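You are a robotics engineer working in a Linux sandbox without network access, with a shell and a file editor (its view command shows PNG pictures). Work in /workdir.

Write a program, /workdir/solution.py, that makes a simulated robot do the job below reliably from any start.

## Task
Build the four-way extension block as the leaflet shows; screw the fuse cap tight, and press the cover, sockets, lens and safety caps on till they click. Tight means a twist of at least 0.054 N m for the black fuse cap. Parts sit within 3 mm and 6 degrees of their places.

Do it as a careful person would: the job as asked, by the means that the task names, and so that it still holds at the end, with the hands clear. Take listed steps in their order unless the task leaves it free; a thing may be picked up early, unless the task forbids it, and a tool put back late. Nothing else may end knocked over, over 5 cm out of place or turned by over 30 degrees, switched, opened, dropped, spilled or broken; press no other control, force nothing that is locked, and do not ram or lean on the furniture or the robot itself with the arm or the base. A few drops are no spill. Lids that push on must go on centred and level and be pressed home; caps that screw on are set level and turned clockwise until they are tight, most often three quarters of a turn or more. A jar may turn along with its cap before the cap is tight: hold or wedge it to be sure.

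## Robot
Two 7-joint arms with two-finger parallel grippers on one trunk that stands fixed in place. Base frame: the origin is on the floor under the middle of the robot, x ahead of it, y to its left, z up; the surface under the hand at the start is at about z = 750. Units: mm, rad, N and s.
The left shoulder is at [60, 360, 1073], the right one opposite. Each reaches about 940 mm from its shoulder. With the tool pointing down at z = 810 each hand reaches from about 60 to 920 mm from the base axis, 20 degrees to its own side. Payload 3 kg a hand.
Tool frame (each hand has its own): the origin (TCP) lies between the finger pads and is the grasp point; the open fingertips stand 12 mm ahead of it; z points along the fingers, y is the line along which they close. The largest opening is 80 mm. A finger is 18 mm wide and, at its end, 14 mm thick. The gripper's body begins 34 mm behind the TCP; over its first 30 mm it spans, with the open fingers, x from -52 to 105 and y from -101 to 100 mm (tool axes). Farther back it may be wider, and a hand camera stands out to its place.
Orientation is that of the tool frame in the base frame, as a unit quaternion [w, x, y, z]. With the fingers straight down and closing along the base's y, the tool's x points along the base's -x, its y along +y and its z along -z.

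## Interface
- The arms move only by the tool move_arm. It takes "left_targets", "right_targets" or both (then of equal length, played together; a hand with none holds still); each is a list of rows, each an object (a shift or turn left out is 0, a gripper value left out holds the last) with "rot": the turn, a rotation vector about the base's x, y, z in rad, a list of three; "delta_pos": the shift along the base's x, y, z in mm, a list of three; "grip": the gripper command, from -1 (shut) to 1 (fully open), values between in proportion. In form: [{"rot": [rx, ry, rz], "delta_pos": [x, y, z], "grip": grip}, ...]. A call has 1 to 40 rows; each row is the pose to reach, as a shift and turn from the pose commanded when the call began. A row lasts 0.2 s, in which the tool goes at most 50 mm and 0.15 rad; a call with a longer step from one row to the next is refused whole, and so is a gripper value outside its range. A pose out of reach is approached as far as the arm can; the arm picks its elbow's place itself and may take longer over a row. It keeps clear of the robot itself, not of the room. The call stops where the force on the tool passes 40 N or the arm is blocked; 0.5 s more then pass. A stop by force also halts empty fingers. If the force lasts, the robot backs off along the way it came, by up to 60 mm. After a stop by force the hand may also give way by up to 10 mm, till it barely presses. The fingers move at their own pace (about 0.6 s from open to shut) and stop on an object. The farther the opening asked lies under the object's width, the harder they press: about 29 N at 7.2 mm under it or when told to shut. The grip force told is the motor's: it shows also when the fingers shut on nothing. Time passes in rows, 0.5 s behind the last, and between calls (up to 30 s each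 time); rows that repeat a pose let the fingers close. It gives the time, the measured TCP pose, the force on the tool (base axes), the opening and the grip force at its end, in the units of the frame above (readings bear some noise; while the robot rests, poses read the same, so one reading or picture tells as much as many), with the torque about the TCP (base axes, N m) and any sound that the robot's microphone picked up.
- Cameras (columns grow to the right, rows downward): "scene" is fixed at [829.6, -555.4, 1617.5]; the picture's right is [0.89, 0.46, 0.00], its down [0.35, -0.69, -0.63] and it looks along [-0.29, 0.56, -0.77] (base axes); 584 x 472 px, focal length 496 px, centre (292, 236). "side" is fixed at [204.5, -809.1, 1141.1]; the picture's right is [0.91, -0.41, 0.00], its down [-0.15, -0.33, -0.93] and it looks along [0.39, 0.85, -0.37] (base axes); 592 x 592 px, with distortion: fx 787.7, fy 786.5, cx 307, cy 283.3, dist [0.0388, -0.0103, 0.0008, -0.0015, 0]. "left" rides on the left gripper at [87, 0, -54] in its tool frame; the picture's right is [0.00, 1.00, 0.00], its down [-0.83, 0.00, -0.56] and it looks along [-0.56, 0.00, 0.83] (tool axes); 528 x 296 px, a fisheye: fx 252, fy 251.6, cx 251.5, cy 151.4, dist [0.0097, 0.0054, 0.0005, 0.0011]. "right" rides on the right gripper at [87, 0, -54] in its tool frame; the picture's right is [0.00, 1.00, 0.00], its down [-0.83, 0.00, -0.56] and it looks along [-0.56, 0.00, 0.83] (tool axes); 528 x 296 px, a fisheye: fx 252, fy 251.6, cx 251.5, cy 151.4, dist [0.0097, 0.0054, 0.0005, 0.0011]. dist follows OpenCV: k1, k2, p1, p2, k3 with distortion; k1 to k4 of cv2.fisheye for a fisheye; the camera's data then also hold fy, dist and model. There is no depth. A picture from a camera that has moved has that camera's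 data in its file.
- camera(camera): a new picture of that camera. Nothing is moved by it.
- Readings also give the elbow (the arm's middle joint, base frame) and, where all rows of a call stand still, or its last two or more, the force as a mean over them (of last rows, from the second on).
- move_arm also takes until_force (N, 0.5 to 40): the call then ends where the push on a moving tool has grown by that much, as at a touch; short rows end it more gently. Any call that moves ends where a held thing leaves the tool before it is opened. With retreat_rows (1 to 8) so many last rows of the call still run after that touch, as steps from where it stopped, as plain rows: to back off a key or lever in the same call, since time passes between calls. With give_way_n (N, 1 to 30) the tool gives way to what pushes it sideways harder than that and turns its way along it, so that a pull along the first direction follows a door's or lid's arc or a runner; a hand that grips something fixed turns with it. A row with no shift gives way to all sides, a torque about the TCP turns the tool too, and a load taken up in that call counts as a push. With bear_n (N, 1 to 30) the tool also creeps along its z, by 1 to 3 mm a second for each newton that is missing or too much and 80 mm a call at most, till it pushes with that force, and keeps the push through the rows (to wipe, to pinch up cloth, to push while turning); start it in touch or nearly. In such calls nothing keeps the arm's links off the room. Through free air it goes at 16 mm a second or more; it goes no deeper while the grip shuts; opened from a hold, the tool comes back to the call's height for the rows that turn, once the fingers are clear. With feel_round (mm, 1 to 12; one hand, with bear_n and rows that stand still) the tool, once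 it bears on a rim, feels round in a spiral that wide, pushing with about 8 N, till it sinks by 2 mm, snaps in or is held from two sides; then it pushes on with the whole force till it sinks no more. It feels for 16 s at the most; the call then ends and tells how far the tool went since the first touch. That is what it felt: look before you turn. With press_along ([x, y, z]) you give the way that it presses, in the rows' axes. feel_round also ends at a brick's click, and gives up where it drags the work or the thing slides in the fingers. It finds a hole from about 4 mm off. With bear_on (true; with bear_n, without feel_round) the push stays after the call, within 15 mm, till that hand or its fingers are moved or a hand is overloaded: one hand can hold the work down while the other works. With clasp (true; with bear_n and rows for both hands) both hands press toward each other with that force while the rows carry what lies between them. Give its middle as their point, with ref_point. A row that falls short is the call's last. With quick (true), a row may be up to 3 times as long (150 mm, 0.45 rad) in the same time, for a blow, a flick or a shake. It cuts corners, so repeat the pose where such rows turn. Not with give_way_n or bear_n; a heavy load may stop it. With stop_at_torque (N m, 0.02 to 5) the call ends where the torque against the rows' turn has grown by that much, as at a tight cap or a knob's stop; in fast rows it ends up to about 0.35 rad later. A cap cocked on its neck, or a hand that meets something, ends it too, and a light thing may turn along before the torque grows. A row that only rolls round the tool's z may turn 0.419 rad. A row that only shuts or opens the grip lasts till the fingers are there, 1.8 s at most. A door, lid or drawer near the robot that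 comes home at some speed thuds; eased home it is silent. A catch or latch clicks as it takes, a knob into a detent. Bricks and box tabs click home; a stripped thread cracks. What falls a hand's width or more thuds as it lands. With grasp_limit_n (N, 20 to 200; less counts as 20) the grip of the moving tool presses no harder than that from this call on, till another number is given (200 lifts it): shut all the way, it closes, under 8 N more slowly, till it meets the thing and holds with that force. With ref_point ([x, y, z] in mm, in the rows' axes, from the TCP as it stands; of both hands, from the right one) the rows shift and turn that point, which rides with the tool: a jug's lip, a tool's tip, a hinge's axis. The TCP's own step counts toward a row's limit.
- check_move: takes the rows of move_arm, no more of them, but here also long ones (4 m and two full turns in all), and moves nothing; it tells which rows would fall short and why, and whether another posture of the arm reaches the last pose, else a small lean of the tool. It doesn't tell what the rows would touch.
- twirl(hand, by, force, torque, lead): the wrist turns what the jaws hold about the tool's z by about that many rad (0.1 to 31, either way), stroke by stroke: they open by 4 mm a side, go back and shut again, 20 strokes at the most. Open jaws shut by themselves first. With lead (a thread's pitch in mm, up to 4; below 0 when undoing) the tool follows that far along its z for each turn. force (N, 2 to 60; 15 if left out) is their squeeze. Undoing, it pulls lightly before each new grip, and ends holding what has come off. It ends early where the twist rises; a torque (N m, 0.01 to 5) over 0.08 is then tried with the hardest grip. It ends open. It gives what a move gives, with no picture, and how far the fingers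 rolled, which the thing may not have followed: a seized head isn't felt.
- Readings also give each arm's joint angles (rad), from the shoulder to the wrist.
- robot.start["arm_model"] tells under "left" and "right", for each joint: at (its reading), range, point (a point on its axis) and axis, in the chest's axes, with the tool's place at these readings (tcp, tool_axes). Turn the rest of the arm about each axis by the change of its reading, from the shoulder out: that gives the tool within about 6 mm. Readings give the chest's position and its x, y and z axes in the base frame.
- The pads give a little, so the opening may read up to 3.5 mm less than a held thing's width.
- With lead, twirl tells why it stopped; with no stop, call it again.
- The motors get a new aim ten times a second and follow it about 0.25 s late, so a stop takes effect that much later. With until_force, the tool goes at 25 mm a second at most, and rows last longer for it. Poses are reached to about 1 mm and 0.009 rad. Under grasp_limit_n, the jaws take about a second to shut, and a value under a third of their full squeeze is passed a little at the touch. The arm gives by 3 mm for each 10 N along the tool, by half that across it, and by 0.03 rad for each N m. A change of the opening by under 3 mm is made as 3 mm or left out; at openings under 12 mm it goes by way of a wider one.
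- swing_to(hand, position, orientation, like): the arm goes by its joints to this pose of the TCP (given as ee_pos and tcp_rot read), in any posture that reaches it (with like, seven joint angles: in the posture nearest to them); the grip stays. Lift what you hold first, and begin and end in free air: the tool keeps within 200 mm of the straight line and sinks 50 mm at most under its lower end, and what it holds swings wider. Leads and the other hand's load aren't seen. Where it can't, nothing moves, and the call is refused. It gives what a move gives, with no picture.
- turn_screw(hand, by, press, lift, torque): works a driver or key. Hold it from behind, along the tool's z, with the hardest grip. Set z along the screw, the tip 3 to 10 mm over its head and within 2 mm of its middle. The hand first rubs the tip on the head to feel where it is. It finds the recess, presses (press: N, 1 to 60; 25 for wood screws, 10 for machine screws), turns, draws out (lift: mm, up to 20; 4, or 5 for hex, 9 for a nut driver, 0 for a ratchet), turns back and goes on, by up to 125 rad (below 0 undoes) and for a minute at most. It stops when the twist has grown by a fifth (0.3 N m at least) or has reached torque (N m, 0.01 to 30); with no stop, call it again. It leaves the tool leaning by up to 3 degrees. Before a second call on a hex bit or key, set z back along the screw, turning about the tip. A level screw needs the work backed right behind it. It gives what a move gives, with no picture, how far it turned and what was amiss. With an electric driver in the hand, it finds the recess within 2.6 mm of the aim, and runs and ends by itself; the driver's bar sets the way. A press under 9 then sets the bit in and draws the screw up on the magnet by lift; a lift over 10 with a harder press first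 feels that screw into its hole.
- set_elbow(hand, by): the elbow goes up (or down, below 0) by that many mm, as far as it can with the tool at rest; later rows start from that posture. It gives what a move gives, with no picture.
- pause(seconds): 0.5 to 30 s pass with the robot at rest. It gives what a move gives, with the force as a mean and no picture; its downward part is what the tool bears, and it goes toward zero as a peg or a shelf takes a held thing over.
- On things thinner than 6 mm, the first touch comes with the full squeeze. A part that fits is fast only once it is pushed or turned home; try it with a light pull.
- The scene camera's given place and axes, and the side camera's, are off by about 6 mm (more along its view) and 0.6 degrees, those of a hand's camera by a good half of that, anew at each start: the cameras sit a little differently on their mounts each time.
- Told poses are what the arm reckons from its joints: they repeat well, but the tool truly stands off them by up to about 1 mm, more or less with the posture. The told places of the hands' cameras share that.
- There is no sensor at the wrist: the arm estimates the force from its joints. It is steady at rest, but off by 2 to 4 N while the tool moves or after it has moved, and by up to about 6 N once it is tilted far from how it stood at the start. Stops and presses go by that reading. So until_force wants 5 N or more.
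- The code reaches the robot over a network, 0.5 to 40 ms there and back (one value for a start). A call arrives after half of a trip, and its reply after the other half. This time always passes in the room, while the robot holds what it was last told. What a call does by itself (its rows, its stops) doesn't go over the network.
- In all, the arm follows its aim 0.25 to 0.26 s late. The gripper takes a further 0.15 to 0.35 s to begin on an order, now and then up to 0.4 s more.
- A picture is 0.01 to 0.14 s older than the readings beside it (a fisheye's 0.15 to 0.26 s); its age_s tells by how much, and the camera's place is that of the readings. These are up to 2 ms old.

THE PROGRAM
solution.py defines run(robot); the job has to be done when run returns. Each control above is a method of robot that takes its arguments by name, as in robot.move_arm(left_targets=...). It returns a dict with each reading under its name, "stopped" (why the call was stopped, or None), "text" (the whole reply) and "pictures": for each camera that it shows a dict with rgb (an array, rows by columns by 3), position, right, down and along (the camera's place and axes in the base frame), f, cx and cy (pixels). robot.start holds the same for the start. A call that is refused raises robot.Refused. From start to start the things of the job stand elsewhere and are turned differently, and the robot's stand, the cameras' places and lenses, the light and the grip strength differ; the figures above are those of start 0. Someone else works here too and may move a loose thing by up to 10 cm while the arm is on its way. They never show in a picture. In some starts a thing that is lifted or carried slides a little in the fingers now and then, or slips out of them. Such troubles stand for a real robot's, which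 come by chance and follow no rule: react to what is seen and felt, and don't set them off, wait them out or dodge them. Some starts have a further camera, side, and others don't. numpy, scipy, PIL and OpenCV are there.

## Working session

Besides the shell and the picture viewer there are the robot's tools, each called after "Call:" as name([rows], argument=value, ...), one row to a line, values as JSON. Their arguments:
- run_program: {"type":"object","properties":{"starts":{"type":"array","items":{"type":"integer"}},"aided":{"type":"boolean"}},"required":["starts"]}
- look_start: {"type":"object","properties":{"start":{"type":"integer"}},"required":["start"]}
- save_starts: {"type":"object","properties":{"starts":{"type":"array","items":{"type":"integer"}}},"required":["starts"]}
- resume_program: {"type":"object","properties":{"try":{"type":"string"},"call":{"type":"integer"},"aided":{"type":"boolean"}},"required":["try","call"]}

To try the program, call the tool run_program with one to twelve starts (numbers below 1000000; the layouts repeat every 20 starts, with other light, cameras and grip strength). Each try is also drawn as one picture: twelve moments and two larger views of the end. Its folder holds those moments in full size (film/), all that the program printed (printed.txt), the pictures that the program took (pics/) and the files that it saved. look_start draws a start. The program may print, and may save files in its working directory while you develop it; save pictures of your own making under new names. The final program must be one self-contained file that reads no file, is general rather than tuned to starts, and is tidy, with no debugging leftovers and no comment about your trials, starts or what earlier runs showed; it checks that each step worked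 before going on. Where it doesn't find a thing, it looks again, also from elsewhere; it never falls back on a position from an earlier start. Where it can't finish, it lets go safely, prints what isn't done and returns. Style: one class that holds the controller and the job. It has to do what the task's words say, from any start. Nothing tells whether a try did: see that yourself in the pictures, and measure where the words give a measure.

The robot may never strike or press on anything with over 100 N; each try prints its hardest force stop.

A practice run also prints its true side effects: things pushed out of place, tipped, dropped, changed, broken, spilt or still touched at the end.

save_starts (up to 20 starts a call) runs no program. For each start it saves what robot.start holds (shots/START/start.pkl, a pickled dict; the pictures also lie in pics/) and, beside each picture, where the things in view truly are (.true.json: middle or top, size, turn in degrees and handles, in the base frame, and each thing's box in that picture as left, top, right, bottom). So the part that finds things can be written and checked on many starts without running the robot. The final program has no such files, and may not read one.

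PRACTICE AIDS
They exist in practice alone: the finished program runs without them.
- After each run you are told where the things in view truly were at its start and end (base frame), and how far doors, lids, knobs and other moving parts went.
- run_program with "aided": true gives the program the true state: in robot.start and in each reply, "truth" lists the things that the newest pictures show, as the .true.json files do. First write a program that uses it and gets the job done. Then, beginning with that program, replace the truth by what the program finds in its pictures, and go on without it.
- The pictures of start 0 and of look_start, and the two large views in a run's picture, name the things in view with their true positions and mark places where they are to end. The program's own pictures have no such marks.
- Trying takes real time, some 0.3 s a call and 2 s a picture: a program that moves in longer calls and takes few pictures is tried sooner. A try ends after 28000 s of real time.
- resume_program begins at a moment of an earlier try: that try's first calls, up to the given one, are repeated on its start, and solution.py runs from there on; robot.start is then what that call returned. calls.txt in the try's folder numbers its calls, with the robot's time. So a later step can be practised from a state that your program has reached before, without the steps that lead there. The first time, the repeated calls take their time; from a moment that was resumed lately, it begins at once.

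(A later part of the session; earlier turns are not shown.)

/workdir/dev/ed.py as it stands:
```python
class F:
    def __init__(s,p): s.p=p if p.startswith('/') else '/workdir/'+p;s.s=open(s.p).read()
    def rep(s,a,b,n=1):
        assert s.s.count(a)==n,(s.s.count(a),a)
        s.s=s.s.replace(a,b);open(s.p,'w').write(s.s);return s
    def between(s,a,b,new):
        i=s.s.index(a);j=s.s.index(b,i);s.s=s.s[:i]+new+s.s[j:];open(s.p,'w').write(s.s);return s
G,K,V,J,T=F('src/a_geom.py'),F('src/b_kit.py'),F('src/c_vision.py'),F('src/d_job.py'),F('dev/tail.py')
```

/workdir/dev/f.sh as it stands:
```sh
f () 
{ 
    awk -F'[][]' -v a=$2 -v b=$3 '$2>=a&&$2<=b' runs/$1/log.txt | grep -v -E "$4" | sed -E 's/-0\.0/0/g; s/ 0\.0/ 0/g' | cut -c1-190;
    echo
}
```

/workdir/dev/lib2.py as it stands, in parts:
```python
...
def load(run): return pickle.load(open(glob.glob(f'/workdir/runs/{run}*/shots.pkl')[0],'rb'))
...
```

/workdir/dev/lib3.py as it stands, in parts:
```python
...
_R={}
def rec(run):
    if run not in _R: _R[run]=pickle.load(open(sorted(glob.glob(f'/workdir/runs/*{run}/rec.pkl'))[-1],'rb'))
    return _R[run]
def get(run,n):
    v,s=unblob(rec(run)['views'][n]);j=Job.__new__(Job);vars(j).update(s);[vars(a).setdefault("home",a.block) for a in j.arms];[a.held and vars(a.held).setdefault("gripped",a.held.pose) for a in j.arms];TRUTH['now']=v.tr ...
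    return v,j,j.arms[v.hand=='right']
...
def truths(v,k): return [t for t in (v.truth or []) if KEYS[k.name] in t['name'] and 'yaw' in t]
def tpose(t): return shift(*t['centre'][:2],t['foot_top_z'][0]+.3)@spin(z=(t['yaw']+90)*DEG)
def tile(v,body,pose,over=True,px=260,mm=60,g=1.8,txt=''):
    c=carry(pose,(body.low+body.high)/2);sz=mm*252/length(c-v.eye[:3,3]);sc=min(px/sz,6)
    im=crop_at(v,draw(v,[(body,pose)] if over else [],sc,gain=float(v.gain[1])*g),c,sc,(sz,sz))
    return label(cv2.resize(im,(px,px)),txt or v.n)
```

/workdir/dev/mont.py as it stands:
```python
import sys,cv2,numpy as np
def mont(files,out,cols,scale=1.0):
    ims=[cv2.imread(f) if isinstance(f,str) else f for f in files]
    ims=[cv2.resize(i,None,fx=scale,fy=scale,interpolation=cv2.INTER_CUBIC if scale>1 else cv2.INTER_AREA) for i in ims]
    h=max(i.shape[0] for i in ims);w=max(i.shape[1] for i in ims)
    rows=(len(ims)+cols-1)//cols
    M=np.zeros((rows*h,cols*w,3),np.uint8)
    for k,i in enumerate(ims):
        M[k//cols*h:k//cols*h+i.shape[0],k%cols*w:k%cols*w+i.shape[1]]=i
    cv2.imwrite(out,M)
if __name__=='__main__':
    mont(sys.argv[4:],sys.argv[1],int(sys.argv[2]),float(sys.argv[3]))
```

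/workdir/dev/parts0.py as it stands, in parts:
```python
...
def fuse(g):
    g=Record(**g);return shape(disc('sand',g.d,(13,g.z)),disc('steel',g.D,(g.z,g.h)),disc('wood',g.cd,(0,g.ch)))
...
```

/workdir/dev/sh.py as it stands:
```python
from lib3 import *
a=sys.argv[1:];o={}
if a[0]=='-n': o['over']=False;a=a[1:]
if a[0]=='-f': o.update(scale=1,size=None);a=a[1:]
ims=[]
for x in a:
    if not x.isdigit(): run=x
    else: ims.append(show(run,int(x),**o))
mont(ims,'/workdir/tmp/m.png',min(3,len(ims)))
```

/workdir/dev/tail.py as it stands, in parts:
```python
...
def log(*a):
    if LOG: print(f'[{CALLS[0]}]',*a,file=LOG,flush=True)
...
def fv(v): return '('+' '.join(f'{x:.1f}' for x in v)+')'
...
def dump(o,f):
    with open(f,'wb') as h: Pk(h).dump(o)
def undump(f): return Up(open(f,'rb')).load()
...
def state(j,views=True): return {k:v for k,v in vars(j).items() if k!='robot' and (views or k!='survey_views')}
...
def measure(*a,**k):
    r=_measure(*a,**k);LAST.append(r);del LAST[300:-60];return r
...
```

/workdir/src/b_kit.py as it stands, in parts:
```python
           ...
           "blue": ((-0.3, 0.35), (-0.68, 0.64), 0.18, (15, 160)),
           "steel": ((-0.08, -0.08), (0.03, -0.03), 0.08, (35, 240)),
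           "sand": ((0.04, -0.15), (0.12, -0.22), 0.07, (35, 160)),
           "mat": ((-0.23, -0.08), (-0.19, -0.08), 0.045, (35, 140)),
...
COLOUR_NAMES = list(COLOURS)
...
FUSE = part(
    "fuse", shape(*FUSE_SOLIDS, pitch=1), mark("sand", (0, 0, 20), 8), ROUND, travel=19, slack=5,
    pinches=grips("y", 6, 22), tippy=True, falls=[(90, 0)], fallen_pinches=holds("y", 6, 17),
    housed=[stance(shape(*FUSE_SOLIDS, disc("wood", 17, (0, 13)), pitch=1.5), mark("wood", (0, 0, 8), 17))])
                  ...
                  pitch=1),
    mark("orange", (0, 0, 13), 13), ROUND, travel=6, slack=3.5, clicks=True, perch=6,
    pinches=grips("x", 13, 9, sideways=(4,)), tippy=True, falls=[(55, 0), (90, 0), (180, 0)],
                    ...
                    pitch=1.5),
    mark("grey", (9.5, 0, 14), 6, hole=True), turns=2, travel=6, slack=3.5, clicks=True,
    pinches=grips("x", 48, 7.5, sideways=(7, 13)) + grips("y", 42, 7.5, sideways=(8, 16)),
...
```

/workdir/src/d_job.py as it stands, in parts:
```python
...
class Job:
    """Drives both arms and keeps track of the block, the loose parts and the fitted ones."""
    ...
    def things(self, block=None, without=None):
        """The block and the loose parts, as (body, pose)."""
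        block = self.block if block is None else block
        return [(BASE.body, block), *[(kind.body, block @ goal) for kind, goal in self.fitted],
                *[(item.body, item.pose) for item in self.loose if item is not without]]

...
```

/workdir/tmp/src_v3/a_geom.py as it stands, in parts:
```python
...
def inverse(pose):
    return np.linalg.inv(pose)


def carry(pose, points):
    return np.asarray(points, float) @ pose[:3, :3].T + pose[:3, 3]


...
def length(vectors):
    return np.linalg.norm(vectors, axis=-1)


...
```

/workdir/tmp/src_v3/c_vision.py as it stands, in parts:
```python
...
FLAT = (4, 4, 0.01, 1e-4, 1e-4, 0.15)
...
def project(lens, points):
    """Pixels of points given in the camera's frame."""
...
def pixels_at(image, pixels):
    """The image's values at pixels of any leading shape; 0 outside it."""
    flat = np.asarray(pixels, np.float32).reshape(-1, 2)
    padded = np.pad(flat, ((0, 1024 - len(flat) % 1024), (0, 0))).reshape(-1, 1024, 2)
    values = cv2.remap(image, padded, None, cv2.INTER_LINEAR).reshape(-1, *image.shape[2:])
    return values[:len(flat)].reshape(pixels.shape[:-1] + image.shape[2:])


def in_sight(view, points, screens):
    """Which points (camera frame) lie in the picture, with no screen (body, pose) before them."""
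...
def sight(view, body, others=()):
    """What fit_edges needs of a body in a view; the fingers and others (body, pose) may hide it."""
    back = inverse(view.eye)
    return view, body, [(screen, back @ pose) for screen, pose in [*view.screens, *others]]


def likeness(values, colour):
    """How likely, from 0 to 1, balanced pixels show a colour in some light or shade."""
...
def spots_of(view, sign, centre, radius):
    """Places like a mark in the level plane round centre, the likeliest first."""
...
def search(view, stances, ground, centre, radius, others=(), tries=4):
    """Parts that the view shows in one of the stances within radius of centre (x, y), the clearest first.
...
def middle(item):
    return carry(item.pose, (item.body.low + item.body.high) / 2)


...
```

```bash
cd /workdir && source dev/f.sh; f 018_start41 560 581 "~" | awk '{print $5,$6,$7,$9,$10,$11}' | tr '\n' ';'; echo; f 018_start50 470 512 "~|insert/rub"; f 017_start62 368 400 "~|insert/rub"; cat > dev/bias.py <<'E'
import sys,glob,re,collections,numpy as np
np.set_printoptions(precision=2,suppress=True)
S=collections.defaultdict(list)
V=lambda s:np.array(list(map(float,s.replace('|',' ').split())))
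for p in sys.argv[1:]:
  for d in sorted(glob.glob(f'/workdir/runs/{p}*/log.txt')):
    cur=None
    for l in open(d):
        if '=====' in l: k=re.search(r'===== (.*?) \d',l).group(1);k='rail' if 'rail' in k else k;cur=None;first=True
        m=re.search(r' pinch (\w+) final .* w([\d.]+) .*-> \(([^)]*)\)',l)
        if m: key=(k,m.group(1)[0],m.group(2),int(round(V(m.group(3))[5]/90)*90))
        t=re.search(r'T-err\(([^)]*)\)',l)
        if ' held ' in l and t: h=V(t.group(1));hs=V(re.search(r'\(([^)]*)\)',l).group(1))
        if ' block ' in l and t: b=V(t.group(1))
        if ' seat ' in l and first: first=False;seat=V(re.search(r'\(([^)]*)\)',l).group(1));cur=[*(h-b)[:2],hs[0],0,0,0];S[key].append(cur)
        if cur and 'insert/rub' in l: cur[3]=1
        if cur and 'mount/release' in l: cur[4:]=(V(re.search(r'\(([^)]*)\)',l).group(1))-seat)[:2];cur=None
for k,v in sorted(S.items()):
    v=np.array(v);v=v[np.abs(v[:,:2]).max(1)<4]
    if len(v)>4: print(k,len(v),'err',v[:,:2].mean(0),'sd',v[:,:2].std(0),f'heldx {v[:,2].mean():.2f} rub {v[:,3].mean():.2f} end',v[:,4:].mean(0),v[:,4:].std(0))
E
python3 dev/bias.py 013 016 017 018
```

```text
(630.5 72.5 807.0) (0.6 -0.8 0.4);(629.6 72.2 806.5) (4.0 1.2 2.3);(629.6 72.3 806.5) (0.9 -1.7 5.1);(629.6 71.9 806.5) (2.9 2.7 3.7);(629.4 71.7 806.6) (6.7 2.5 3.0);(629.5 71.9 806.6) (5.7 -1.4 4.0);(629.6 72.7 806.6) (0.5 -2.9 6.2);(630.0 72.9 806.5) (-1.7 -1.1 6.1);(630.1 71.9 806.6) (-1.1 2.9 4.1);(629.5 71.1 806.6) (2.1 5.5 1.3);(629.4 71.0 806.7) (5.7 4.2 0.9);(629.4 71.2 806.8) (6.2 2.0 1.2);(629.4 71.8 806.9) (3.4 -2.1 4.2);(629.6 73.0 806.7) (0.3 -3.4 3.9);(629.9 73.0 806.7) (-2.6 -2.8 4.4);(630.6 72.9 806.7) (-3.8 -0.6 4.3);(630.8 72.0 806.5) (-2.1 3.9 4.2);(630.4 71.1 806.6) (1.4 4.9 4.1);(630.0 70.9 806.7) (4.8 6.6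 2.6);(629.6 70.7 806.7) (8.7 6.1 1.8);(629.3 70.8 806.8) (9.8 3.9 1.8);(629.7 71.1 807.0) (3.4 3.8 0.6);     ;
[474]  held 0.41>0.41 0.41>0.41 0.41>0.41 (0 -0.1 0|0.0 0 0) T-err(0.9 -0.7 0) yaw -0 Ttilt 0
[474]  block 0.60>0.61 (579.8 -50.7 762.2|0.0 0 -0.1) T-err(-0.2 0.3 0.6) yaw -0 Ttilt 0
[478]  held 0.35>0.35 0.35>0.35 0.35>0.35 (0 -0.1 0|0.0 0 0) T-err(0.6 -0.1 0.4) yaw 0 Ttilt 0
[478]  block 0.60>0.60 (579.9 -50.4 762.3|0.0 0 -0.3) T-err(-0.1 0.6 0.7) yaw -0 Ttilt 0
[478]  seat (579.4 -178.3 806.8)
[479]    mount/insert r t785 (579.1 -178.1 815.8) F (0.4 -1.5 1.0) op 41.2 E-249  
[480]    insert/lower r t787 (579.3 -178.2 810.2) F (0.8 -0.4 0.9) op 41.2 E-248 touch 
[481]    press/lower r t792 (580.3 -178.4 807.6) F (1.7 0.5 3.4) op 41.2 E-248 touch 
[502]    mount/release r t815 (580.1 -178.6 807.9) F (3.0 -0.3 3.4) op 41.2 E-248  
[503]    release/set_opening r t816 (580.1 -178.6 807.9) F (0.5 -0.1 0.6) op 49.0 E-248  
[506]  block 0.61>0.62 (579.2 -50.6 762.6|0.0 0 0.4) T-err(0.2 0.4 0.9) yaw 0 Ttilt 0
[506]  inspect 0.50>0.50 (-0.1 0 0.3|0.0 0 -0.4) misfit 0.4 T-err(1.1 1.3 -0.6) yaw 0 Ttilt 0
[509]    prod/lower r t824 (579.7 -178.4 814.6) F (-0.6 -0.5 2.8) op 0 E-251 touch 
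[510]    press/lower r t828 (581.7 -178.3 813.2) F (0.0 -0.2 4.2) op 0 E-251 touch ['heard: snap']
[511] ===== socket 10 cpu 153

[371]  held 0.31>0.31 0.31>0.31 0.31>0.31 (-0.7 -0.1 0|0 0 0) T-err(-0.5 0.3 0) yaw 0 Ttilt 0
[371]  block 0.60>0.59 (578.1 -0.5 761.8|0.0 0 0.3) T-err(-1.9 -0.5 0.1) yaw 0 Ttilt 0
[375]  held 0.29>0.29 0.29>0.29 0.29>0.29 (-0.7 0 0|0.0 0 0) T-err(-0.2 -0.3 -0.5) yaw 0 Ttilt 0
[375]  block 0.57>0.56 (578.1 -0.6 761.9|0.0 0 0) T-err(-1.9 -0.6 0.3) yaw 0 Ttilt 0
[375]  seat (577.4 -128.6 806.4)
[376]    mount/insert r t584 (577.0 -128.8 815.2) F (-0.7 1.6 -0.8) op 41.2 E-232  
[377]    insert/lower r t586 (577.7 -129.2 809.9) F (-0.9 1.9 -0.8) op 41.2 E-231 touch 
[394]    insert/lower r t604 (580.1 -128.9 807.1) F (-1.0 2.5 -0.3) op 41.2 E-231 touch 
[395]    press/lower r t608 (579.8 -128.8 806.0) F (-2.0 3.0 2.5) op 41.2 E-231 touch ['heard: snap']
[396]    mount/release r t609 (579.9 -128.8 806.0) F (-2.7 2.9 3.0) op 41.2 E-231  
[397]    release/set_opening r t610 (579.8 -128.8 806.0) F (-0.3 1.5 -0.6) op 49.2 E-231  
[400]  block 0.65>0.66 (579.0 -0.7 761.7|0.0 0 0.5) T-err(-1.0 0.3 0.1) yaw 1 Ttilt 0
[400]  inspect 0.36>0.36 (0.3 0 -0.4|0 0 0) misfit 0.5 T-err(-0.8 0.9 0.5) yaw 0 Ttilt 0
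[400] ===== socket 10 cpu 91

('cover', 'l', '58', -90) 18 err [-0.11 -0.96] sd [0.45 0.58] heldx -0.43 rub 0.28 end [-0.4 -0.4] [0.48 0.3 ]
('cover', 'r', '58', 90) 11 err [ 0.23 -0.09] sd [0.2  0.46] heldx -0.08 rub 0.18 end [0.33 0.15] [0.38 0.27]
('fuse', 'l', '6', 0) 31 err [ 0.28 -0.17] sd [0.46 0.44] heldx 0.03 rub 0.00 end [ 0.29 -0.14] [0.31 0.28]
('fuse cap', 'l', '21', 0) 7 err [-0.04 -0.03] sd [0.36 0.59] heldx -0.24 rub 0.00 end [ 0.26 -0.66] [0.43 0.44]
('fuse cap', 'r', '21', 0) 14 err [-0.64 -0.63] sd [0.74 0.4 ] heldx 0.03 rub 0.00 end [-0.36 -0.47] [0.8  0.46]
('fuse cap', 'r', '21', 90) 10 err [-0.47 -0.54] sd [0.4  0.41] heldx -0.09 rub 0.00 end [-0.08 -0.54] [0.39 0.87]
('inlet', 'l', '28', -90) 28 err [-0.02 -0.11] sd [0.46 0.49] heldx 0.11 rub 0.25 end [ 0.22 -0.06] [0.59 0.5 ]
('inlet', 'l', '28', 90) 9 err [0.14 0.04] sd [0.21 0.24] heldx 0.03 rub 0.00 end [ 0.37 -0.2 ] [0.34 0.34]
('lens', 'r', '13', 90) 23 err [0.02 0.47] sd [0.76 1.11] heldx -0.29 rub 0.26 end [0.1 0.6] [0.67 0.88]
('rail', 'l', '16', 0) 114 err [-0.44 -0.27] sd [0.52 0.45] heldx -0.05 rub 0.15 end [-0.03 -0.18] [0.37 0.44]
('safety cap', 'r', '11.5', 0) 46 err [ 0.45 -0.3 ] sd [0.6 0.4] heldx -0.13 rub 0.02 end [ 0.18 -0.07] [0.34 0.29]
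('socket', 'l', '42', 0) 5 err [ 0.58 -0.06] sd [0.53 0.44] heldx -0.46 rub 0.20 end [ 0.76 -0.18] [0.32 0.07]
('socket', 'r', '42', 0) 42 err [ 0.87 -0.  ] sd [0.48 0.38] heldx -0.31 rub 0.64 end [ 0.75 -0.06] [0.65 0.41]
('socket', 'r', '48', 90) 54 err [0.18 0.3 ] sd [0.46 0.5 ] heldx -0.28 rub 0.35 end [0.18 0.36] [0.31 0.35]
('switch', 'l', '26', -90) 37 err [0.05 0.26] sd [0.45 0.54] heldx -0.16 rub 0.00 end [ 0.29 -0.03] [0.38 0.3 ]
```

```bash
cd /workdir && cat > dev/lf.py <<'E'
import sys,glob,re,collections,numpy as np
S=collections.defaultdict(list)
V=lambda l:np.array(list(map(float,re.search(r'\(([^)]*)\)',l).group(1).split())))
for p in sys.argv[1:]:
  for d in sorted(glob.glob(f'/workdir/runs/{p}*/log.txt')):
    cur=None
    for l in open(d):
        if '=====' in l: k=re.search(r'===== (.*?) \d',l).group(1);k='rail' if 'rail' in k else k;cur=None;first=True
        if ' seat ' in l:
            cur=None
            if first: first=False;seat=V(l);cur=[];S[k].append(cur)
        if cur is None: continue
        if 'insert/lower' in l: cur.append(round(V(l)[2]-seat[2],1))
        if 'insert/rub' in l and cur[-1]!='r': cur.append('r')
        if 'press/lower' in l: cur.append('P' if 'snap' in l else 'X')
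        elif 'snap' in l: cur.append('s')
for k,v in S.items():
    c=collections.Counter(''.join(f'{x:.1f}' if not isinstance(x,str) else x for x in [round(y*2)/2 if not isinstance(y,str) else y for y in a]) for a in v)
    print(k,' '.join(f'{a}'+(f'*{n}' if n>1 else '') for a,n in sorted(c.items())))
E
python3 dev/lf.py 013 016 017 018
```

```text
inlet -0.5*5 0.0*20 0.5*5 10.0r1.0*2 13.0r8.5r3.5r-0.5 3.5r-0.5*2 4.0r0.0 9.0r0.5 9.5r0.5 9.5r4.5r0.5
switch -0.5*12 -1.0 0.0*21 0.5*5
rail -0.5*5 0.0*45 0.5*44 1.0*4 1.5*2 1.5r-0.5 2.0r0.0*3 3.5r-0.5 4.0r-0.5 4.0r0.0 4.5r-0.5 4.5r0.0*2 6.0r-0.5*4 6.0r0.0*2 8.0r0.0
cover 0.0P*2 0.5P*15 1.0P*8 3.0r0.5P*2 3.5r0.5P 4.0r0.5P 4.5r 4.5r1.0P*3 4.5r3.0r1.0P 5.0r3.0r1.0P 5.0r4.0r2.0XrXXX 6.5r1.0P
fuse 0.0*7 0.5*13 1.0*11
fuse cap 3.5 4.0*8 4.5*17 5.0*5
lens -1.0P -3.0Xr 0.0P 0.5XrP*2 1.0P*4 1.0XrX 1.5P*10 1.5Xrs 2.0P*4 3.0Xr 3.5r-1.0P 4.5r-0.5s 4.5r0.0P
socket 0.5P*3 1.0P*18 1.0s 1.5P*23 2.0P 2.5XrP 3.0P*5 3.5P*4 3.5Xr0.5P 3.5XrP*2 3.5XrX 3.5r0.5P*5 3.5r1.0P*13 4.0r1.0P*14 4.0r1.5P*9 4.5r1.5P*2 5.5r4.0r3.0P
safety cap 0.5P 1.0P*15 1.5P*26 11.0r4.0P 2.0P*5
```

```bash
cd /workdir/dev && cat > t9.py <<'E'
from lib3 import *
ims=[];D=[]
for s in (44,47,51,52,56,75):
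    run=f'018_start{s}';R=rec(run);L=open(f'../runs/{run}/log.txt').read()
    n0=int([re.match(r'\[(\d+)',l).group(1) for l in L.split('===== fuse 6')[1].split('\n') if 'MOUNT FAILED' in l][0])
    N=[n for n in sorted(R['views']) if n>n0][:12]
    v,j,arm=get(run,N[0]);t=truths(v,FUSE)[0];p=tpose(t);print(s,t['tilt'],t['centre'],[l[:90] for l in L.split('\n') if 'EXAMINE' in l and 'fuse t' in l][:2])
    V=[get(run,n)[0] for n in N];V=sorted(V,key=lambda v:length(v.eye[:3,3]-p[:3,3]))[:3]+[v];D.append((s,V,state(j),p))
    for v in V:
        m=measure([v],FUSE.body,p,FLAT,j.things());ims.append(tile(v,FUSE.body,m.pose,over=False,px=190,mm=60,txt=f'{s} {m.score:.2f} q{LF[0].quality:.2f}'))
    lib3._R.clear() if 0 else None
dump(D,'../tmp/fuse.pkl');mont(ims,'../tmp/m.png',8)
E
python3 t9.py
```

```text
44 0 [640.0, 195.0, 778.0] ['[470]  EXAMINE False fuse tilt 90 (561.7 217.6 765.7) T-err(-78.3 22.6 -12.3) yaw -7 Ttilt', '[526]  EXAMINE False fuse tilt 90 (548.5 -49.7 765.7) T-err(-91.5 -244.7 -12.3) yaw -6 Tti']
47 0 [755.0, 115.0, 778.0] ['[403]  EXAMINE False fuse tilt 90 (688.0 124.5 765.3) T-err(-67.0 9.5 -12.7) yaw 6 Ttilt 0', '[454]  EXAMINE False fuse tilt 0 (661.9 113.7 778.2) T-err(-93.1 -1.3 0.2) yaw 6 Ttilt 0']
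51 0 [648.0, 254.0, 778.0] ['[287]  EXAMINE False fuse tilt 90 (556.3 225.8 765.9) T-err(-91.7 -28.2 -12.1) yaw -1 Ttil', '[339]  EXAMINE False fuse tilt 90 (840.8 317.4 753.9) T-err(192.8 63.4 -24.1) yaw 3 Ttilt ']
52 0 [676.0, 195.0, 778.0] ['[298]  EXAMINE False fuse tilt 90 (842.8 217.0 753.7) T-err(166.8 22.0 -24.3) yaw 7 Ttilt ', '[351]  EXAMINE False fuse tilt 90 (465.4 298.9 753.7) T-err(-210.6 103.9 -24.3) yaw 2 Ttil']
56 0 [718.0, 332.0, 778.0] ['[437]  EXAMINE True fuse tilt 0 (744.9 370.3 777.9) T-err(-0.1 0.3 -0.1) yaw 0 Ttilt 0', '[472]  EXAMINE False fuse tilt 90 (603.3 274.4 765.0) T-err(-114.7 -57.6 -13.0) yaw 1 Ttil']
75 0 [714.0, 128.0, 778.0] ['[355]  EXAMINE False fuse tilt 90 (891.3 169.7 753.6) T-err(177.3 41.7 -24.4) yaw -4 Ttilt', '[407]  EXAMINE False fuse tilt 90 (637.6 118.9 765.6) T-err(-76.4 -9.1 -12.4) yaw -4 Ttilt']
```

View /workdir/tmp/m.png

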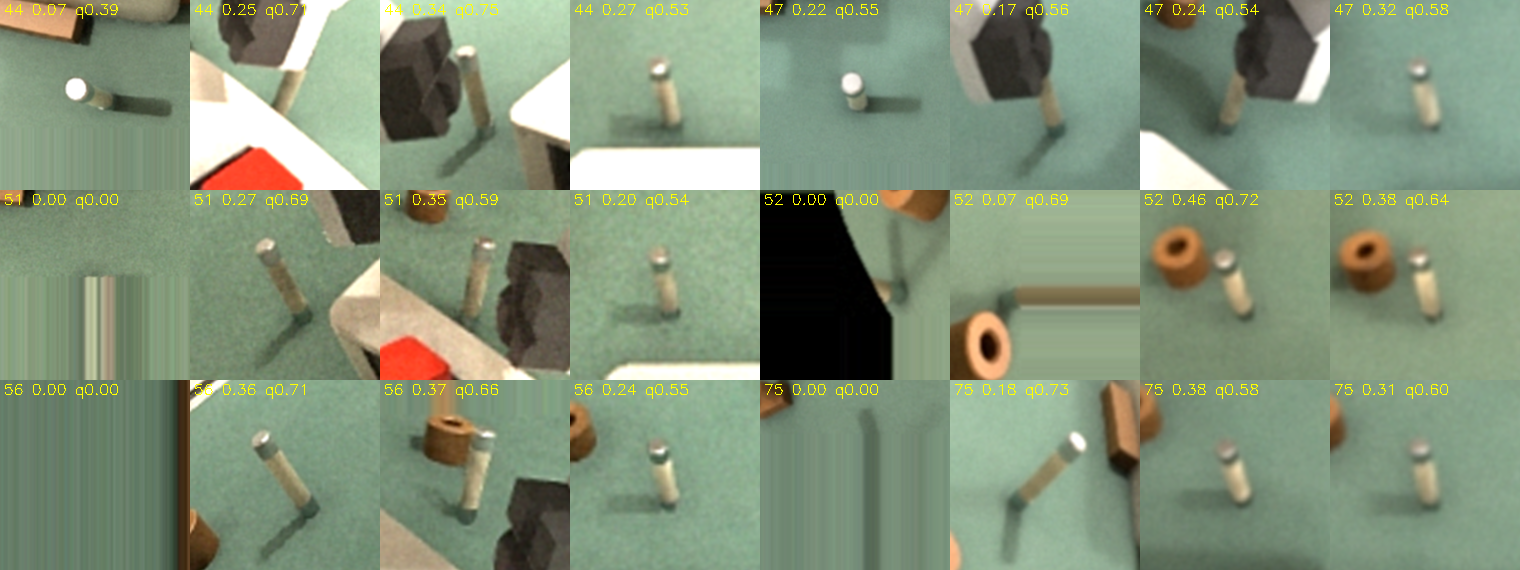

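```bash
cd /workdir/dev && cat > t9.py <<'E'
from lib3 import *
for s,V,st,p in undump('../tmp/fuse.pkl'):
    j=Job.__new__(Job);vars(j).update(st);v=V[-1];way=FUSE.stances[1];c=carry(v.tool,(-35,0,0))[:2]
    sp=spots_of(v,way.mark,np.r_[c,782],210);d=length(sp[:,:2]-p[:2,3]);o=f'{s} rank {np.flatnonzero(d<12)[:2]}'
    f=search(v,FUSE.stances+FUSE.falls,j.ground,c,210,j.things(),tries=6);o+=' '+' '.join(f'{i.score:.2f}/{length(middle(i)[:2]-p[:2,3]):.0f}' for i in f[:4])
    for v in V[2:]:
        m=measure([v],FUSE.body,p,FLAT,j.things());P=carry(inverse(v.eye)@m.pose,FUSE.body.faces[:,:3]);seen=in_sight(v,P,[(FUSE.body,inverse(v.eye)@m.pose)]+sight(v,None)[2]);o+=f' |{m.score:.2f}'
        for cn in('sand','steel'):
            val=pixels_at(v.image,project(v.lens,P[seen&(FUSE.body.faces[:,6]==COLOUR_NAMES.index(cn))]))*v.gain;L=np.log(val+10);h=np.median(L[:,::2]-L[:,1:2],0)
            o+=f' {cn} {h[0]:.2f},{h[1]:.2f} L{np.median(val):.0f} {likeness(val,cn).mean():.2f}'
    print(o)
E
python3 t9.py
```

```text
44 rank [] 0.32/82 0.31/266 0.21/93 0.20/96 |0.34 sand -0.05,-0.16 L63 0.26 steel -0.13,-0.08 L67 0.65 |0.27 sand -0.06,-0.12 L87 0.33 steel -0.12,-0.09 L78 0.69
47 rank [38] 0.27/68 0.22/68 0.20/116 0.16/146 |0.24 sand -0.04,-0.16 L63 0.44 steel -0.14,-0.11 L47 0.44 |0.32 sand -0.05,-0.14 L92 0.42 steel -0.12,-0.09 L76 0.70
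51 rank [] 0.38/189 0.35/188 0.34/187 0.31/61 |0.35 sand -0.04,-0.15 L69 0.42 steel -0.10,-0.09 L68 0.78 |0.20 sand -0.07,-0.12 L82 0.19 steel -0.16,-0.09 L70 0.54
52 rank [19] 0.95/159 0.42/168 0.37/1 0.23/32 |0.46 sand -0.03,-0.14 L85 0.52 steel -0.11,-0.09 L66 0.75 |0.38 sand -0.04,-0.13 L91 0.41 steel -0.11,-0.10 L70 0.76
56 rank [] 0.40/190 0.40/142 0.35/176 0.32/177 |0.37 sand -0.02,-0.15 L80 0.58 steel -0.10,-0.11 L68 0.56 |0.24 sand -0.06,-0.13 L90 0.32 steel -0.17,-0.09 L75 0.55
75 rank [32] 0.40/182 0.25/53 0.25/135 0.22/163 |0.38 sand -0.03,-0.14 L88 0.54 steel -0.10,-0.10 L70 0.78 |0.31 sand -0.05,-0.13 L85 0.38 steel -0.14,-0.09 L69 0.64
```

```bash
cd /workdir/dev && cat > e_.py <<'E'
from ed import *
K.rep('"sand": ((0.04, -0.15), (0.12, -0.22)','"sand": ((-0.06, -0.13), (0.12, -0.22)')
K.rep('"steel": ((-0.08, -0.08)','"steel": ((-0.11, -0.09)')
K.rep('ROUND, travel=6, slack=3.5','ROUND, travel=6, slack=2.8')
K.rep('turns=2, travel=6, slack=3.5','turns=2, travel=6, slack=2.4')
E
python3 e_.py; cat > t9.py <<'E'
from lib3 import *
ims=[]
for s,V,st,p in undump('../tmp/fuse.pkl'):
    j=Job.__new__(Job);vars(j).update(st);v=V[-1];way=FUSE.stances[1];c=carry(v.tool,(-35,0,0))[:2]
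    sp=spots_of(v,way.mark,np.r_[c,782],210);d=length(sp[:,:2]-p[:2,3]);o=f'{s} rank {np.flatnonzero(d<12)[:2]}'
    f=search(v,FUSE.stances+FUSE.falls,j.ground,c,210,j.things(),tries=6);o+=' '+' '.join(f'{i.score:.2f}/{length(middle(i)[:2]-p[:2,3]):.0f}/s{i.support:.0f}' for i in f[:5])
    ims+=[tile(v,i.body,i.pose,px=150,txt=f'{s} {i.score:.2f}') for i in f[:4]]
    print(o,fv(p[:2,3]-v.tool[:2,3]-(30,0)))
mont(ims,'../tmp/m.png',8)
E
python3 t9.py
```

```text
44 rank [29] 0.43/82/s39 0.35/257/s60 0.28/93/s38 0.25/265/s57 0.21/86/s23 (41.4 54.3)
47 rank [19] 0.51/1/s56 0.35/6/s58 0.28/68/s46 0.28/68/s55 0.23/91/s48 (37.8 47.4)
51 rank [38] 0.36/61/s30 0.35/190/s40 0.33/186/s38 0.31/96/s23 0.27/81/s46 (29.0 37.6)
52 rank [ 9 14] 0.63/169/s14 0.60/1/s58 0.46/7/s59 0.27/32/s50 0.21/68/s25 (38.3 52.8)
56 rank [14] 0.44/1/s59 0.38/129/s35 0.34/154/s20 0.34/190/s39 0.32/202/s32 (30.5 40.5)
75 rank [13] 0.52/0/s57 0.30/53/s48 0.16/64/s46 (26.9 35.2)
```

View /workdir/tmp/m.png

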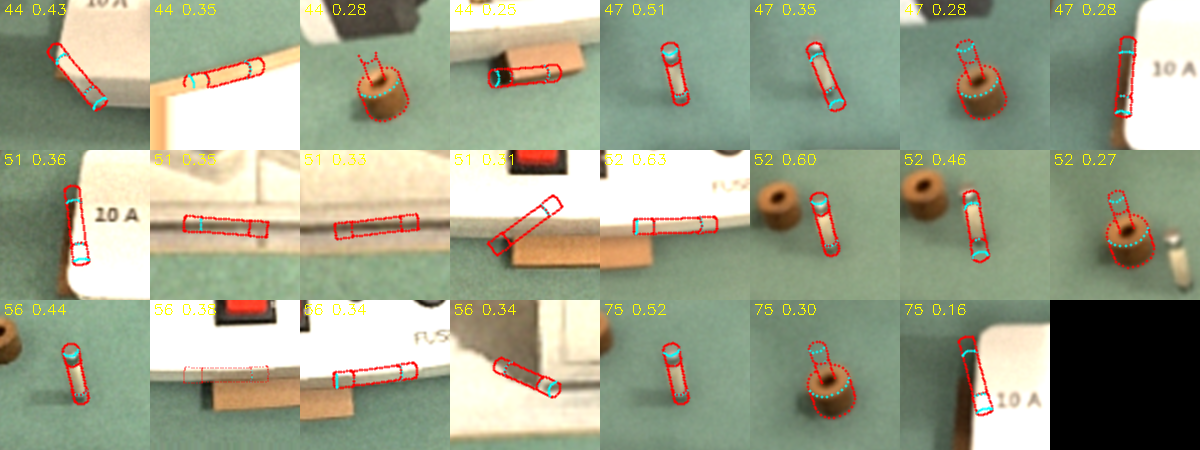

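```bash
cd /workdir && source dev/f.sh; grep -h "spot fuse 0" runs/016_start{88,94}/log.txt runs/018_start56/log.txt | head -5; f 018_start49 391 445 "~" | cut -c1-230; f 018_start83 195 300 "~|spot (co|gr|bl|br|sa|so|le|in|fu)" | cut -c1-200
```

```text
[86] spot fuse 0.59 (708.6 285.9 762.6|0.0 0.0 -0.0)
[298] spot fuse 0.48 (844.9 370.3 762.6|0.0 -0.0 -0.0)
[99] spot fuse 0.57 (657.1 286.2 762.7|0.0 -0.0 -0.0)
[298] spot fuse 0.50 (795.3 370.0 762.7|0.0 0.0 0.0)
[88] spot fuse 0.54 (606.8 286.4 761.9|0.0 0.0 0.0)
[391]  EXAMINE True lens tilt 90 (686.0 -123.0 768.9) T-err(1.0 0 -0.1) yaw 0 Ttilt 90
[391] spot lens 0.40 (683.7 -114.4 768.9|89.4 11.9 11.9)
[395]  confirm True 0.43 0.43 (683.8 -114.5 768.9|89.4 11.9 11.9)
[399]  settle 0.37>0.38 (683.6 -114.5 769.0|89.4 12.6 12.6)
[399]  pinch right RESCUE cost 21.0 w6 s0.34 (682.2 -109.7 775.4|0 0 106.0) -> (493.6 -4.7 990.0|0 -90.0 -90.0) T-err(0.9 0.2 0) yaw 0 Ttilt 90
[402]    pinch/lower r t674 (682.1 -110.3 775.5) F (0.0 -0.4 0.8) op 15.2 E-240  
[403]    grasp/set_opening r t675 (682.1 -110.3 775.5) F (-0.2 -0.1 0.9) op 5.8 E-240  
[404]  handover w13 cost 1.5 (504.0 22.1 990.0|-89.3 11.0 -187.0)
[414]    hand_over/travel l t696 (465.2 193.6 999.8) F (-0.9 1.2 0.2) op 27.0 E565 stopped in row 1 (left hand): the arm was blocked (forearm on something outside); the commanded pose is now
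[415]    hand_over/set_opening l t697 (465.3 193.7 999.7) F (-1.0 1.3 0.4) op 35.0 E565  
[416]    hand_over l t699 (470.5 240.4 1025.9) F (-1.0 0.2 -1.3) op 35.0 E570 stopped in row 5 (left hand): the arm was blocked; the commanded pose is now the measured one ['the left forearm
[417]    park/travel l t700 (470.6 241.7 1056.0) F (-2.0 0.4 -1.4) op 35.0 E570  ['the left forearm leant on something, up to 18 N']
[419]    park/swing l t704 (359.9 370.1 1023.2) F (-0.6 -1.2 -1.0) op 35.0 E363  ['the left forearm leant on something, up to 7 N']
[427]  held 0.35>0.39 0.35>0.35 (-0.1 0.1 0|0 0 0) T-err(-0.2 0.9 -0.2) yaw 3 Ttilt 90
[427]  block 0.17>0.21 (580.7 99.4 762.5|0.0 0 -0.3) 
[428]    set_down/lower r t719 (682.3 -110.5 774.9) F (-0.4 -2.1 1.4) op 5.6 E-271 touch 
[429]    set_down/release r t720 (682.3 -110.5 774.9) F (-0.5 -2.3 1.7) op 5.6 E-271  
[430]    release/set_opening r t722 (682.3 -110.5 774.9) F (-0.5 -2.1 1.2) op 13.6 E-271  
[431]  HANDOVER FAILED

[195]  EXAMINE True switch tilt 90 (747.3 365.1 775.1) T-err(-0.7 0.1 0.1) yaw 88 Ttilt 90
[195] spot switch 0.52 (759.6 376.9 775.1|101.7 40.8 -101.7)
[199]  confirm True 0.46 0.46 (759.4 376.7 775.1|101.6 40.9 -101.6)
[202]  settle 0.48>0.48 (759.4 376.8 775.2|101.4 41.2 -101.4)
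[202]  pinch left RESCUE cost 20.7 w20 s0.51 (757.1 374.6 778.4|0.0 0 44.3) -> (496.8 -3.5 990.0|0.0 -90.0 90.0) T-err(-0.6 0.2 0.2) yaw -52 Ttilt 90
[205]    pinch/lower l t351 (756.3 374.4 789.4) F (-0.7 2.2 -0.5) op 29.5 E306 touch 
[256]  EXAMINE True switch tilt 90 (747.3 365.0 775.1) T-err(-0.7 0 0.1) yaw -31 Ttilt 90
[256] spot switch 0.53 (759.6 376.8 775.1|101.6 40.9 -101.6)
[256]  PINCH FAILED
[256]  TAKE FAILED 0.45
[260]  confirm True 0.49 0.49 (759.3 376.7 775.1|101.7 40.7 -101.7)
[263]  settle 0.49>0.50 (759.5 376.6 775.1|101.5 41.0 -101.5)
[263]  pinch left RESCUE cost 21.3 w20 s0.51 (757.0 374.1 784.7|0.0 0 43.9) -> (490.4 -3.5 990.0|0.0 -90.0 90.0) T-err(-0.7 -0.2 0.1) yaw -63 Ttilt 90
[266]    pinch/lower l t473 (757.2 373.8 785.3) F (2.0 -0.1 1.6) op 28.6 E307  
[267]    grasp/set_opening l t474 (757.1 374.0 785.2) F (1.1 0.6 1.1) op 19.3 E307  
[268]  handover w20 cost 3.4 (500.0 -37.9 990.0|87.3 21.8 194.0)
[278]    hand_over r t495 (507.7 -65.9 989.9) F (-0.1 0.1 1.4) op 33.8 E-614  
[281]    hand_over/lower r t498 (499.6 -37.6 990.4) F (1.1 0.4 2.2) op 33.8 E-600  
[282]    grasp/set_opening r t499 (499.6 -37.7 990.3) F (1.2 0.5 1.7) op 18.8 E-600  
[283]    hand_over/set_opening l t500 (490.1 -3.9 990.2) F (1.0 2.0 2.3) op 27.4 E60  
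[284]    hand_over l t502 (409.9 -3.6 990.3) F (0.9 1.9 2.8) op 27.4 E88  
[290] REFUSED swing_to it found no way there; nothing moved
[291] REFUSED swing_to it found no way there; nothing moved
[292] REFUSED swing_to it found no way there; nothing moved
[295]  held 06>0.08 06<<0.15 (-6.5 0.3 -0.1|0 0 0) T-err(20.8 -1.5 -2.9) yaw 10 Ttilt 79
[295]  block 0.47>0.47 (729.7 -0.3 762.5|0.0 0 0.3) T-err(-0.3 -0.3 0.9) yaw 0 Ttilt 0
[296]    set_down/lower r t524 (647.3 -0.7 793.4) F (0.1 0.3 -0.3) op 19.1 E-379  
[297]    set_down/release r t525 (647.4 -0.6 793.7) F (0.5 -0.2 1.2) op 19.1 E-381  
[298]    release/set_opening r t526 (647.5 -0.9 793.4) F (-1.2 0.8 1.0) op 27.1 E-381  
[300] REFUSED swing_to it found no way there; nothing moved
```

```bash
cd /workdir && source dev/f.sh; f 018_start49 404 414 "xxx" | sed -E 's/F \([^)]*\)//' | cut -c1-100; f 018_start83 268 295 "xxx" | sed -E 's/F \([^)]*\)//'| cut -c1-100; python3 -c "
import pickle,numpy as np
st=pickle.load(open('shots/0/start.pkl','rb'))
for h in ('left','right'):
  m=st['arm_model'][h];print({k:(np.round(np.array(v,float),2).tolist()) for k,v in m.items()})"
```

```text
[404]     ~ pinch/rise r t676 (682.3 -109.9 800.2)  op 5.6 E-243  
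[404]  handover w13 cost 1.5 (504.0 22.1 990.0|-89.3 11.0 -187.0)
[405]     ~ bring/travel r t679 (623.8 -77.9 859.8)  op 5.8 E-176  
[406]     ~ travel/swing r t680 (624.1 -78.1 859.4)  op 5.6 E-185  
[407]     ~ bring/travel r t682 (557.7 -40.4 924.8)  op 5.8 E-92  
[408]     ~ travel/swing r t683 (557.7 -40.3 924.6)  op 5.6 E-95  
[409]     ~ bring/travel r t686 (493.5 -5.6 989.9)  op 5.6 E-54  
[410]     ~ travel/swing r t687 (493.8 -5.4 989.4)  op 5.6 E-58  
[411]     ~ hand_over/travel l t690 (410.2 286.9 1012.6)  op 27.0 E442  
[412]     ~ hand_over/travel l t692 (465.4 194.1 999.8)  op 27.0 E441  
[413]     ~ travel/swing l t693 (465.2 193.9 999.7)  op 27.0 E401  
[414]    hand_over/travel l t696 (465.2 193.6 999.8)  op 27.0 E565 stopped in row 1 (left hand): the

[268]     ~ pinch/rise l t475 (757.4 374.2 809.9)  op 19.3 E303  
[268]  handover w20 cost 3.4 (500.0 -37.9 990.0|87.3 21.8 194.0)
[269]     ~ bring/travel l t478 (585.6 131.0 926.2)  op 19.3 E113  
[270]     ~ travel/swing l t478 (585.5 131.5 925.9)  op 19.3 E113  
[271]     ~ bring/travel l t480 (490.1 -4.1 990.5)  op 19.3 E64  
[272]     ~ travel/swing l t481 (490.2 -4.0 990.0)  op 19.3 E60  
[273]     ~ hand_over/travel r t484 (410.8 -294.1 1012.7)  op 33.8 E-431  
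[274]     ~ hand_over/travel r t487 (466.8 -209.7 1001.8)  op 33.8 E-386  
[275]     ~ travel/swing r t488 (466.7 -209.6 1001.8)  op 33.8 E-373  
[276]     ~ hand_over/travel r t493 (522.0 -125.9 989.2)  op 33.8 E-635  
[277]     ~ travel/swing r t494 (522.3 -125.8 990.0)  op 33.8 E-636  
[278]    hand_over r t495 (507.7 -65.9 989.9)  op 33.8 E-614  
[281]    hand_over/lower r t498 (499.6 -37.6 990.4)  op 33.8 E-600  
[282]    grasp/set_opening r t499 (499.6 -37.7 990.3)  op 18.8 E-600  
[283]    hand_over/set_opening l t500 (490.1 -3.9 990.2)  op 27.4 E60  
[284]    hand_over l t502 (409.9 -3.6 990.3)  op 27.4 E88  
[285]     ~ park/travel l t503 (410.1 -3.5 1020.9)  op 27.4 E93  
[286]     ~ travel/swing l t503 (410.2 -3.8 1020.4)  op 27.4 E93  
[287]     ~ park/swing l t509 (359.5 369.7 1023.7)  op 27.4 E360  
[288]     ~ bring/travel r t511 (546.4 -26.8 940.1)  op 19.1 E-507  
[289]     ~ travel/swing r t512 (546.4 -26.3 940.1)  op 19.1 E-510  
[290]     ~ bring/travel r t514 (597.3 -13.6 883.7)  op 19.1 E-367  
[290] REFUSED swing_to it found no way there; nothing moved
[291]     ~ bring/travel r t517 (649.6 -1.8 846.0)  op 19.1 E-375  
[291] REFUSED swing_to it found no way there; nothing moved
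[292]     ~ bring/travel r t518 (653.4 -1.1 844.6)  op 19.1 E-375  
[292] REFUSED swing_to it found no way there; nothing moved
[293]     ~ bring/travel r t518 (653.7 0.6 822.6)  op 19.1 E-376  
[295]  held 06>0.08 06<<0.15 (-6.5 0.3 -0.1|0 0 0) T-err(20.8 -1.5 -2.9) yaw 10 Ttilt 79
[295]  block 0.47>0.47 (729.7 -0.3 762.5|0.0 0 0.3) T-err(-0.3 -0.3 0.9) yaw 0 Ttilt 0

{'at': [0.06, 0.06, 0.05, 2.14, -0.0, 0.94, 0.11], 'range': [[-2.86, 2.86], [-1.73, 1.73], [-2.86, 2.86], [0.1, 3.04], [-2.86, 2.86], [-0.58, 3.12], [-3.65, 2.08]], 'point': [[60.0, 360.0, 0.0], [60.0, 360.0, 0.0], [78.3, 359.0, 315.5], [160.2, 350.5, 310.7], [517.0, 313.1, 150.9], [517.0, 313.1, 150.9], [604.7, 303.9, 44.0]], 'axis': [[0.0, 0.0, -1.0], [0.06, 1.0, 0.0], [-0.06, 0.0, -1.0], [0.1, 0.99, -0.0], [-0.8, 0.08, 0.59], [0.11, 0.99, 0.0], [-0.0, -0.0, 1.0]], 'slides': [0.0, 0.0, 0.0, 0.0, 0.0, 0.0, 0.0], 'tcp': [604.9, 303.9, -56.0], 'tool_axes': [[-1.0, 0.0, -0.0], [0.0, 1.0, 0.0], [0.0, 0.0, -1.0]]}
{'at': [0.44, 0.04, 0.08, 2.19, -0.0, 0.91, 0.52], 'range': [[-2.86, 2.86], [-1.73, 1.73], [-2.86, 2.86], [0.1, 3.04], [-2.86, 2.86], [-0.58, 3.12], [-3.65, 2.08]], 'point': [[60.0, -360.0, 0.0], [60.0, -360.0, 0.0], [71.7, -354.5, 315.7], [143.3, -313.7, 312.4], [450.1, -138.2, 141.2], [450.1, -138.2, 141.2], [526.5, -94.4, 34.2]], 'axis': [[0.0, 0.0, 1.0], [-0.43, 0.9, 0.0], [0.04, 0.02, 1.0], [-0.5, 0.87, 0.0], [0.68, 0.39, -0.62], [-0.5, 0.87, 0.0], [0.0, 0.0, -1.0]], 'slides': [0.0, 0.0, 0.0, 0.0, 0.0, 0.0, 0.0], 'tcp': [526.5, -94.4, -65.8], 'tool_axes': [[-1.0, 0.0, 0.0], [0.0, 1.0, 0.0], [0.0, 0.0, -1.0]]}
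```

```bash
cd /workdir/dev && python3 sh.py 018_start83 280 295; cd ..; source dev/f.sh; f 018_start83 300 400 "~|spot |opening|REFUSED|block|settle|confirm" | sed -E 's/F \([^)]*\)//'| cut -c1-170 | head -24
```

```text
[306]  TAKE FAILED 03
[326]  EXAMINE True switch tilt 90 (633.5 0.3 775.1) T-err(-0.5 -0.7 0.1) yaw 2 Ttilt 90
[333]  pinch left RESCUE cost 20.3 w20 s0.43 (620.9 2.9 775.0|0.0 0 -11.1) -> (500.0 -3.5 990.0|0 0 -90.0) T-err(0.1 -0.7 0) yaw 88 Ttilt 90
[336]    pinch/lower l t597 (621.2 3.3 775.1)  op 29.2 E155  
[338]  handover w20 cost 2.1 (500.0 -36.0 990.0|90.0 0 -90.0)
[343]    hand_over r t609 (499.3 -63.6 989.7)  op 34.0 E-317  
[346]    hand_over/lower r t612 (500.3 -35.4 990.7)  op 34.0 E-308  
[349]    hand_over l t615 (500.3 -3.5 1070.2)  op 27.6 E290  
[356]  held 0.49>0.49 0.49>0.49 (-0.3 -0.3 0|0 0 0) T-err(-0.8 0.1 0.9) yaw 0 Ttilt 1
[357]    set_down/lower r t629 (653.7 0.6 798.5)  op 18.9 E-155 touch 
[358]    set_down/release r t630 (653.7 0.6 798.5)  op 18.9 E-155  
[371]  pinch left final cost 0.7 w26 s0.68 (654.1 1.0 790.4|0.0 0 -90.2) -> (729.5 119.7 793.5|0 0 -89.9) T-err(0.1 0 0.4) yaw -0 Ttilt 0
[374]    pinch/lower l t654 (654.1 0.6 790.7)  op 34.9 E194  
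[380]  held 0.71>0.74 0.71>0.73 (-0.1 0 0|0.0 0 0) T-err(-0.3 -0.3 0.2) yaw -0 Ttilt 0
[384]  held 0.73>0.74 0.73>0.74 (-0.2 0.1 0|0 0 0) T-err(-0.1 0.1 0.5) yaw -0 Ttilt 0
[384]  seat (729.8 119.2 793.7)
[385]    mount/insert l t663 (729.3 119.2 806.0)  op 25.2 E245  
[386]    insert/lower l t666 (730.2 119.0 793.6)  op 25.2 E240 touch 
[387]    mount/release l t666 (730.2 119.0 793.6)  op 25.2 E240  
[391]  inspect 0.66>0.64 (0 0.5 -0.1|0.0 0 -0.1) misfit 0.6 T-err(-0.5 0.7 0.5) yaw 0 Ttilt 0
[391] ===== brown rail 2 cpu 201
[397]  pinch left final cost 0.6 w16 s0.52 (674.9 354.6 793.2|0 0 -0.2) -> (714.6 -3.4 790.0|0 0 0.1) T-err(-0.2 -0.4 0.4) yaw -0 Ttilt 0
[400]    pinch/lower l t684 (675.2 355.0 793.1)  op 24.4 E281  
```

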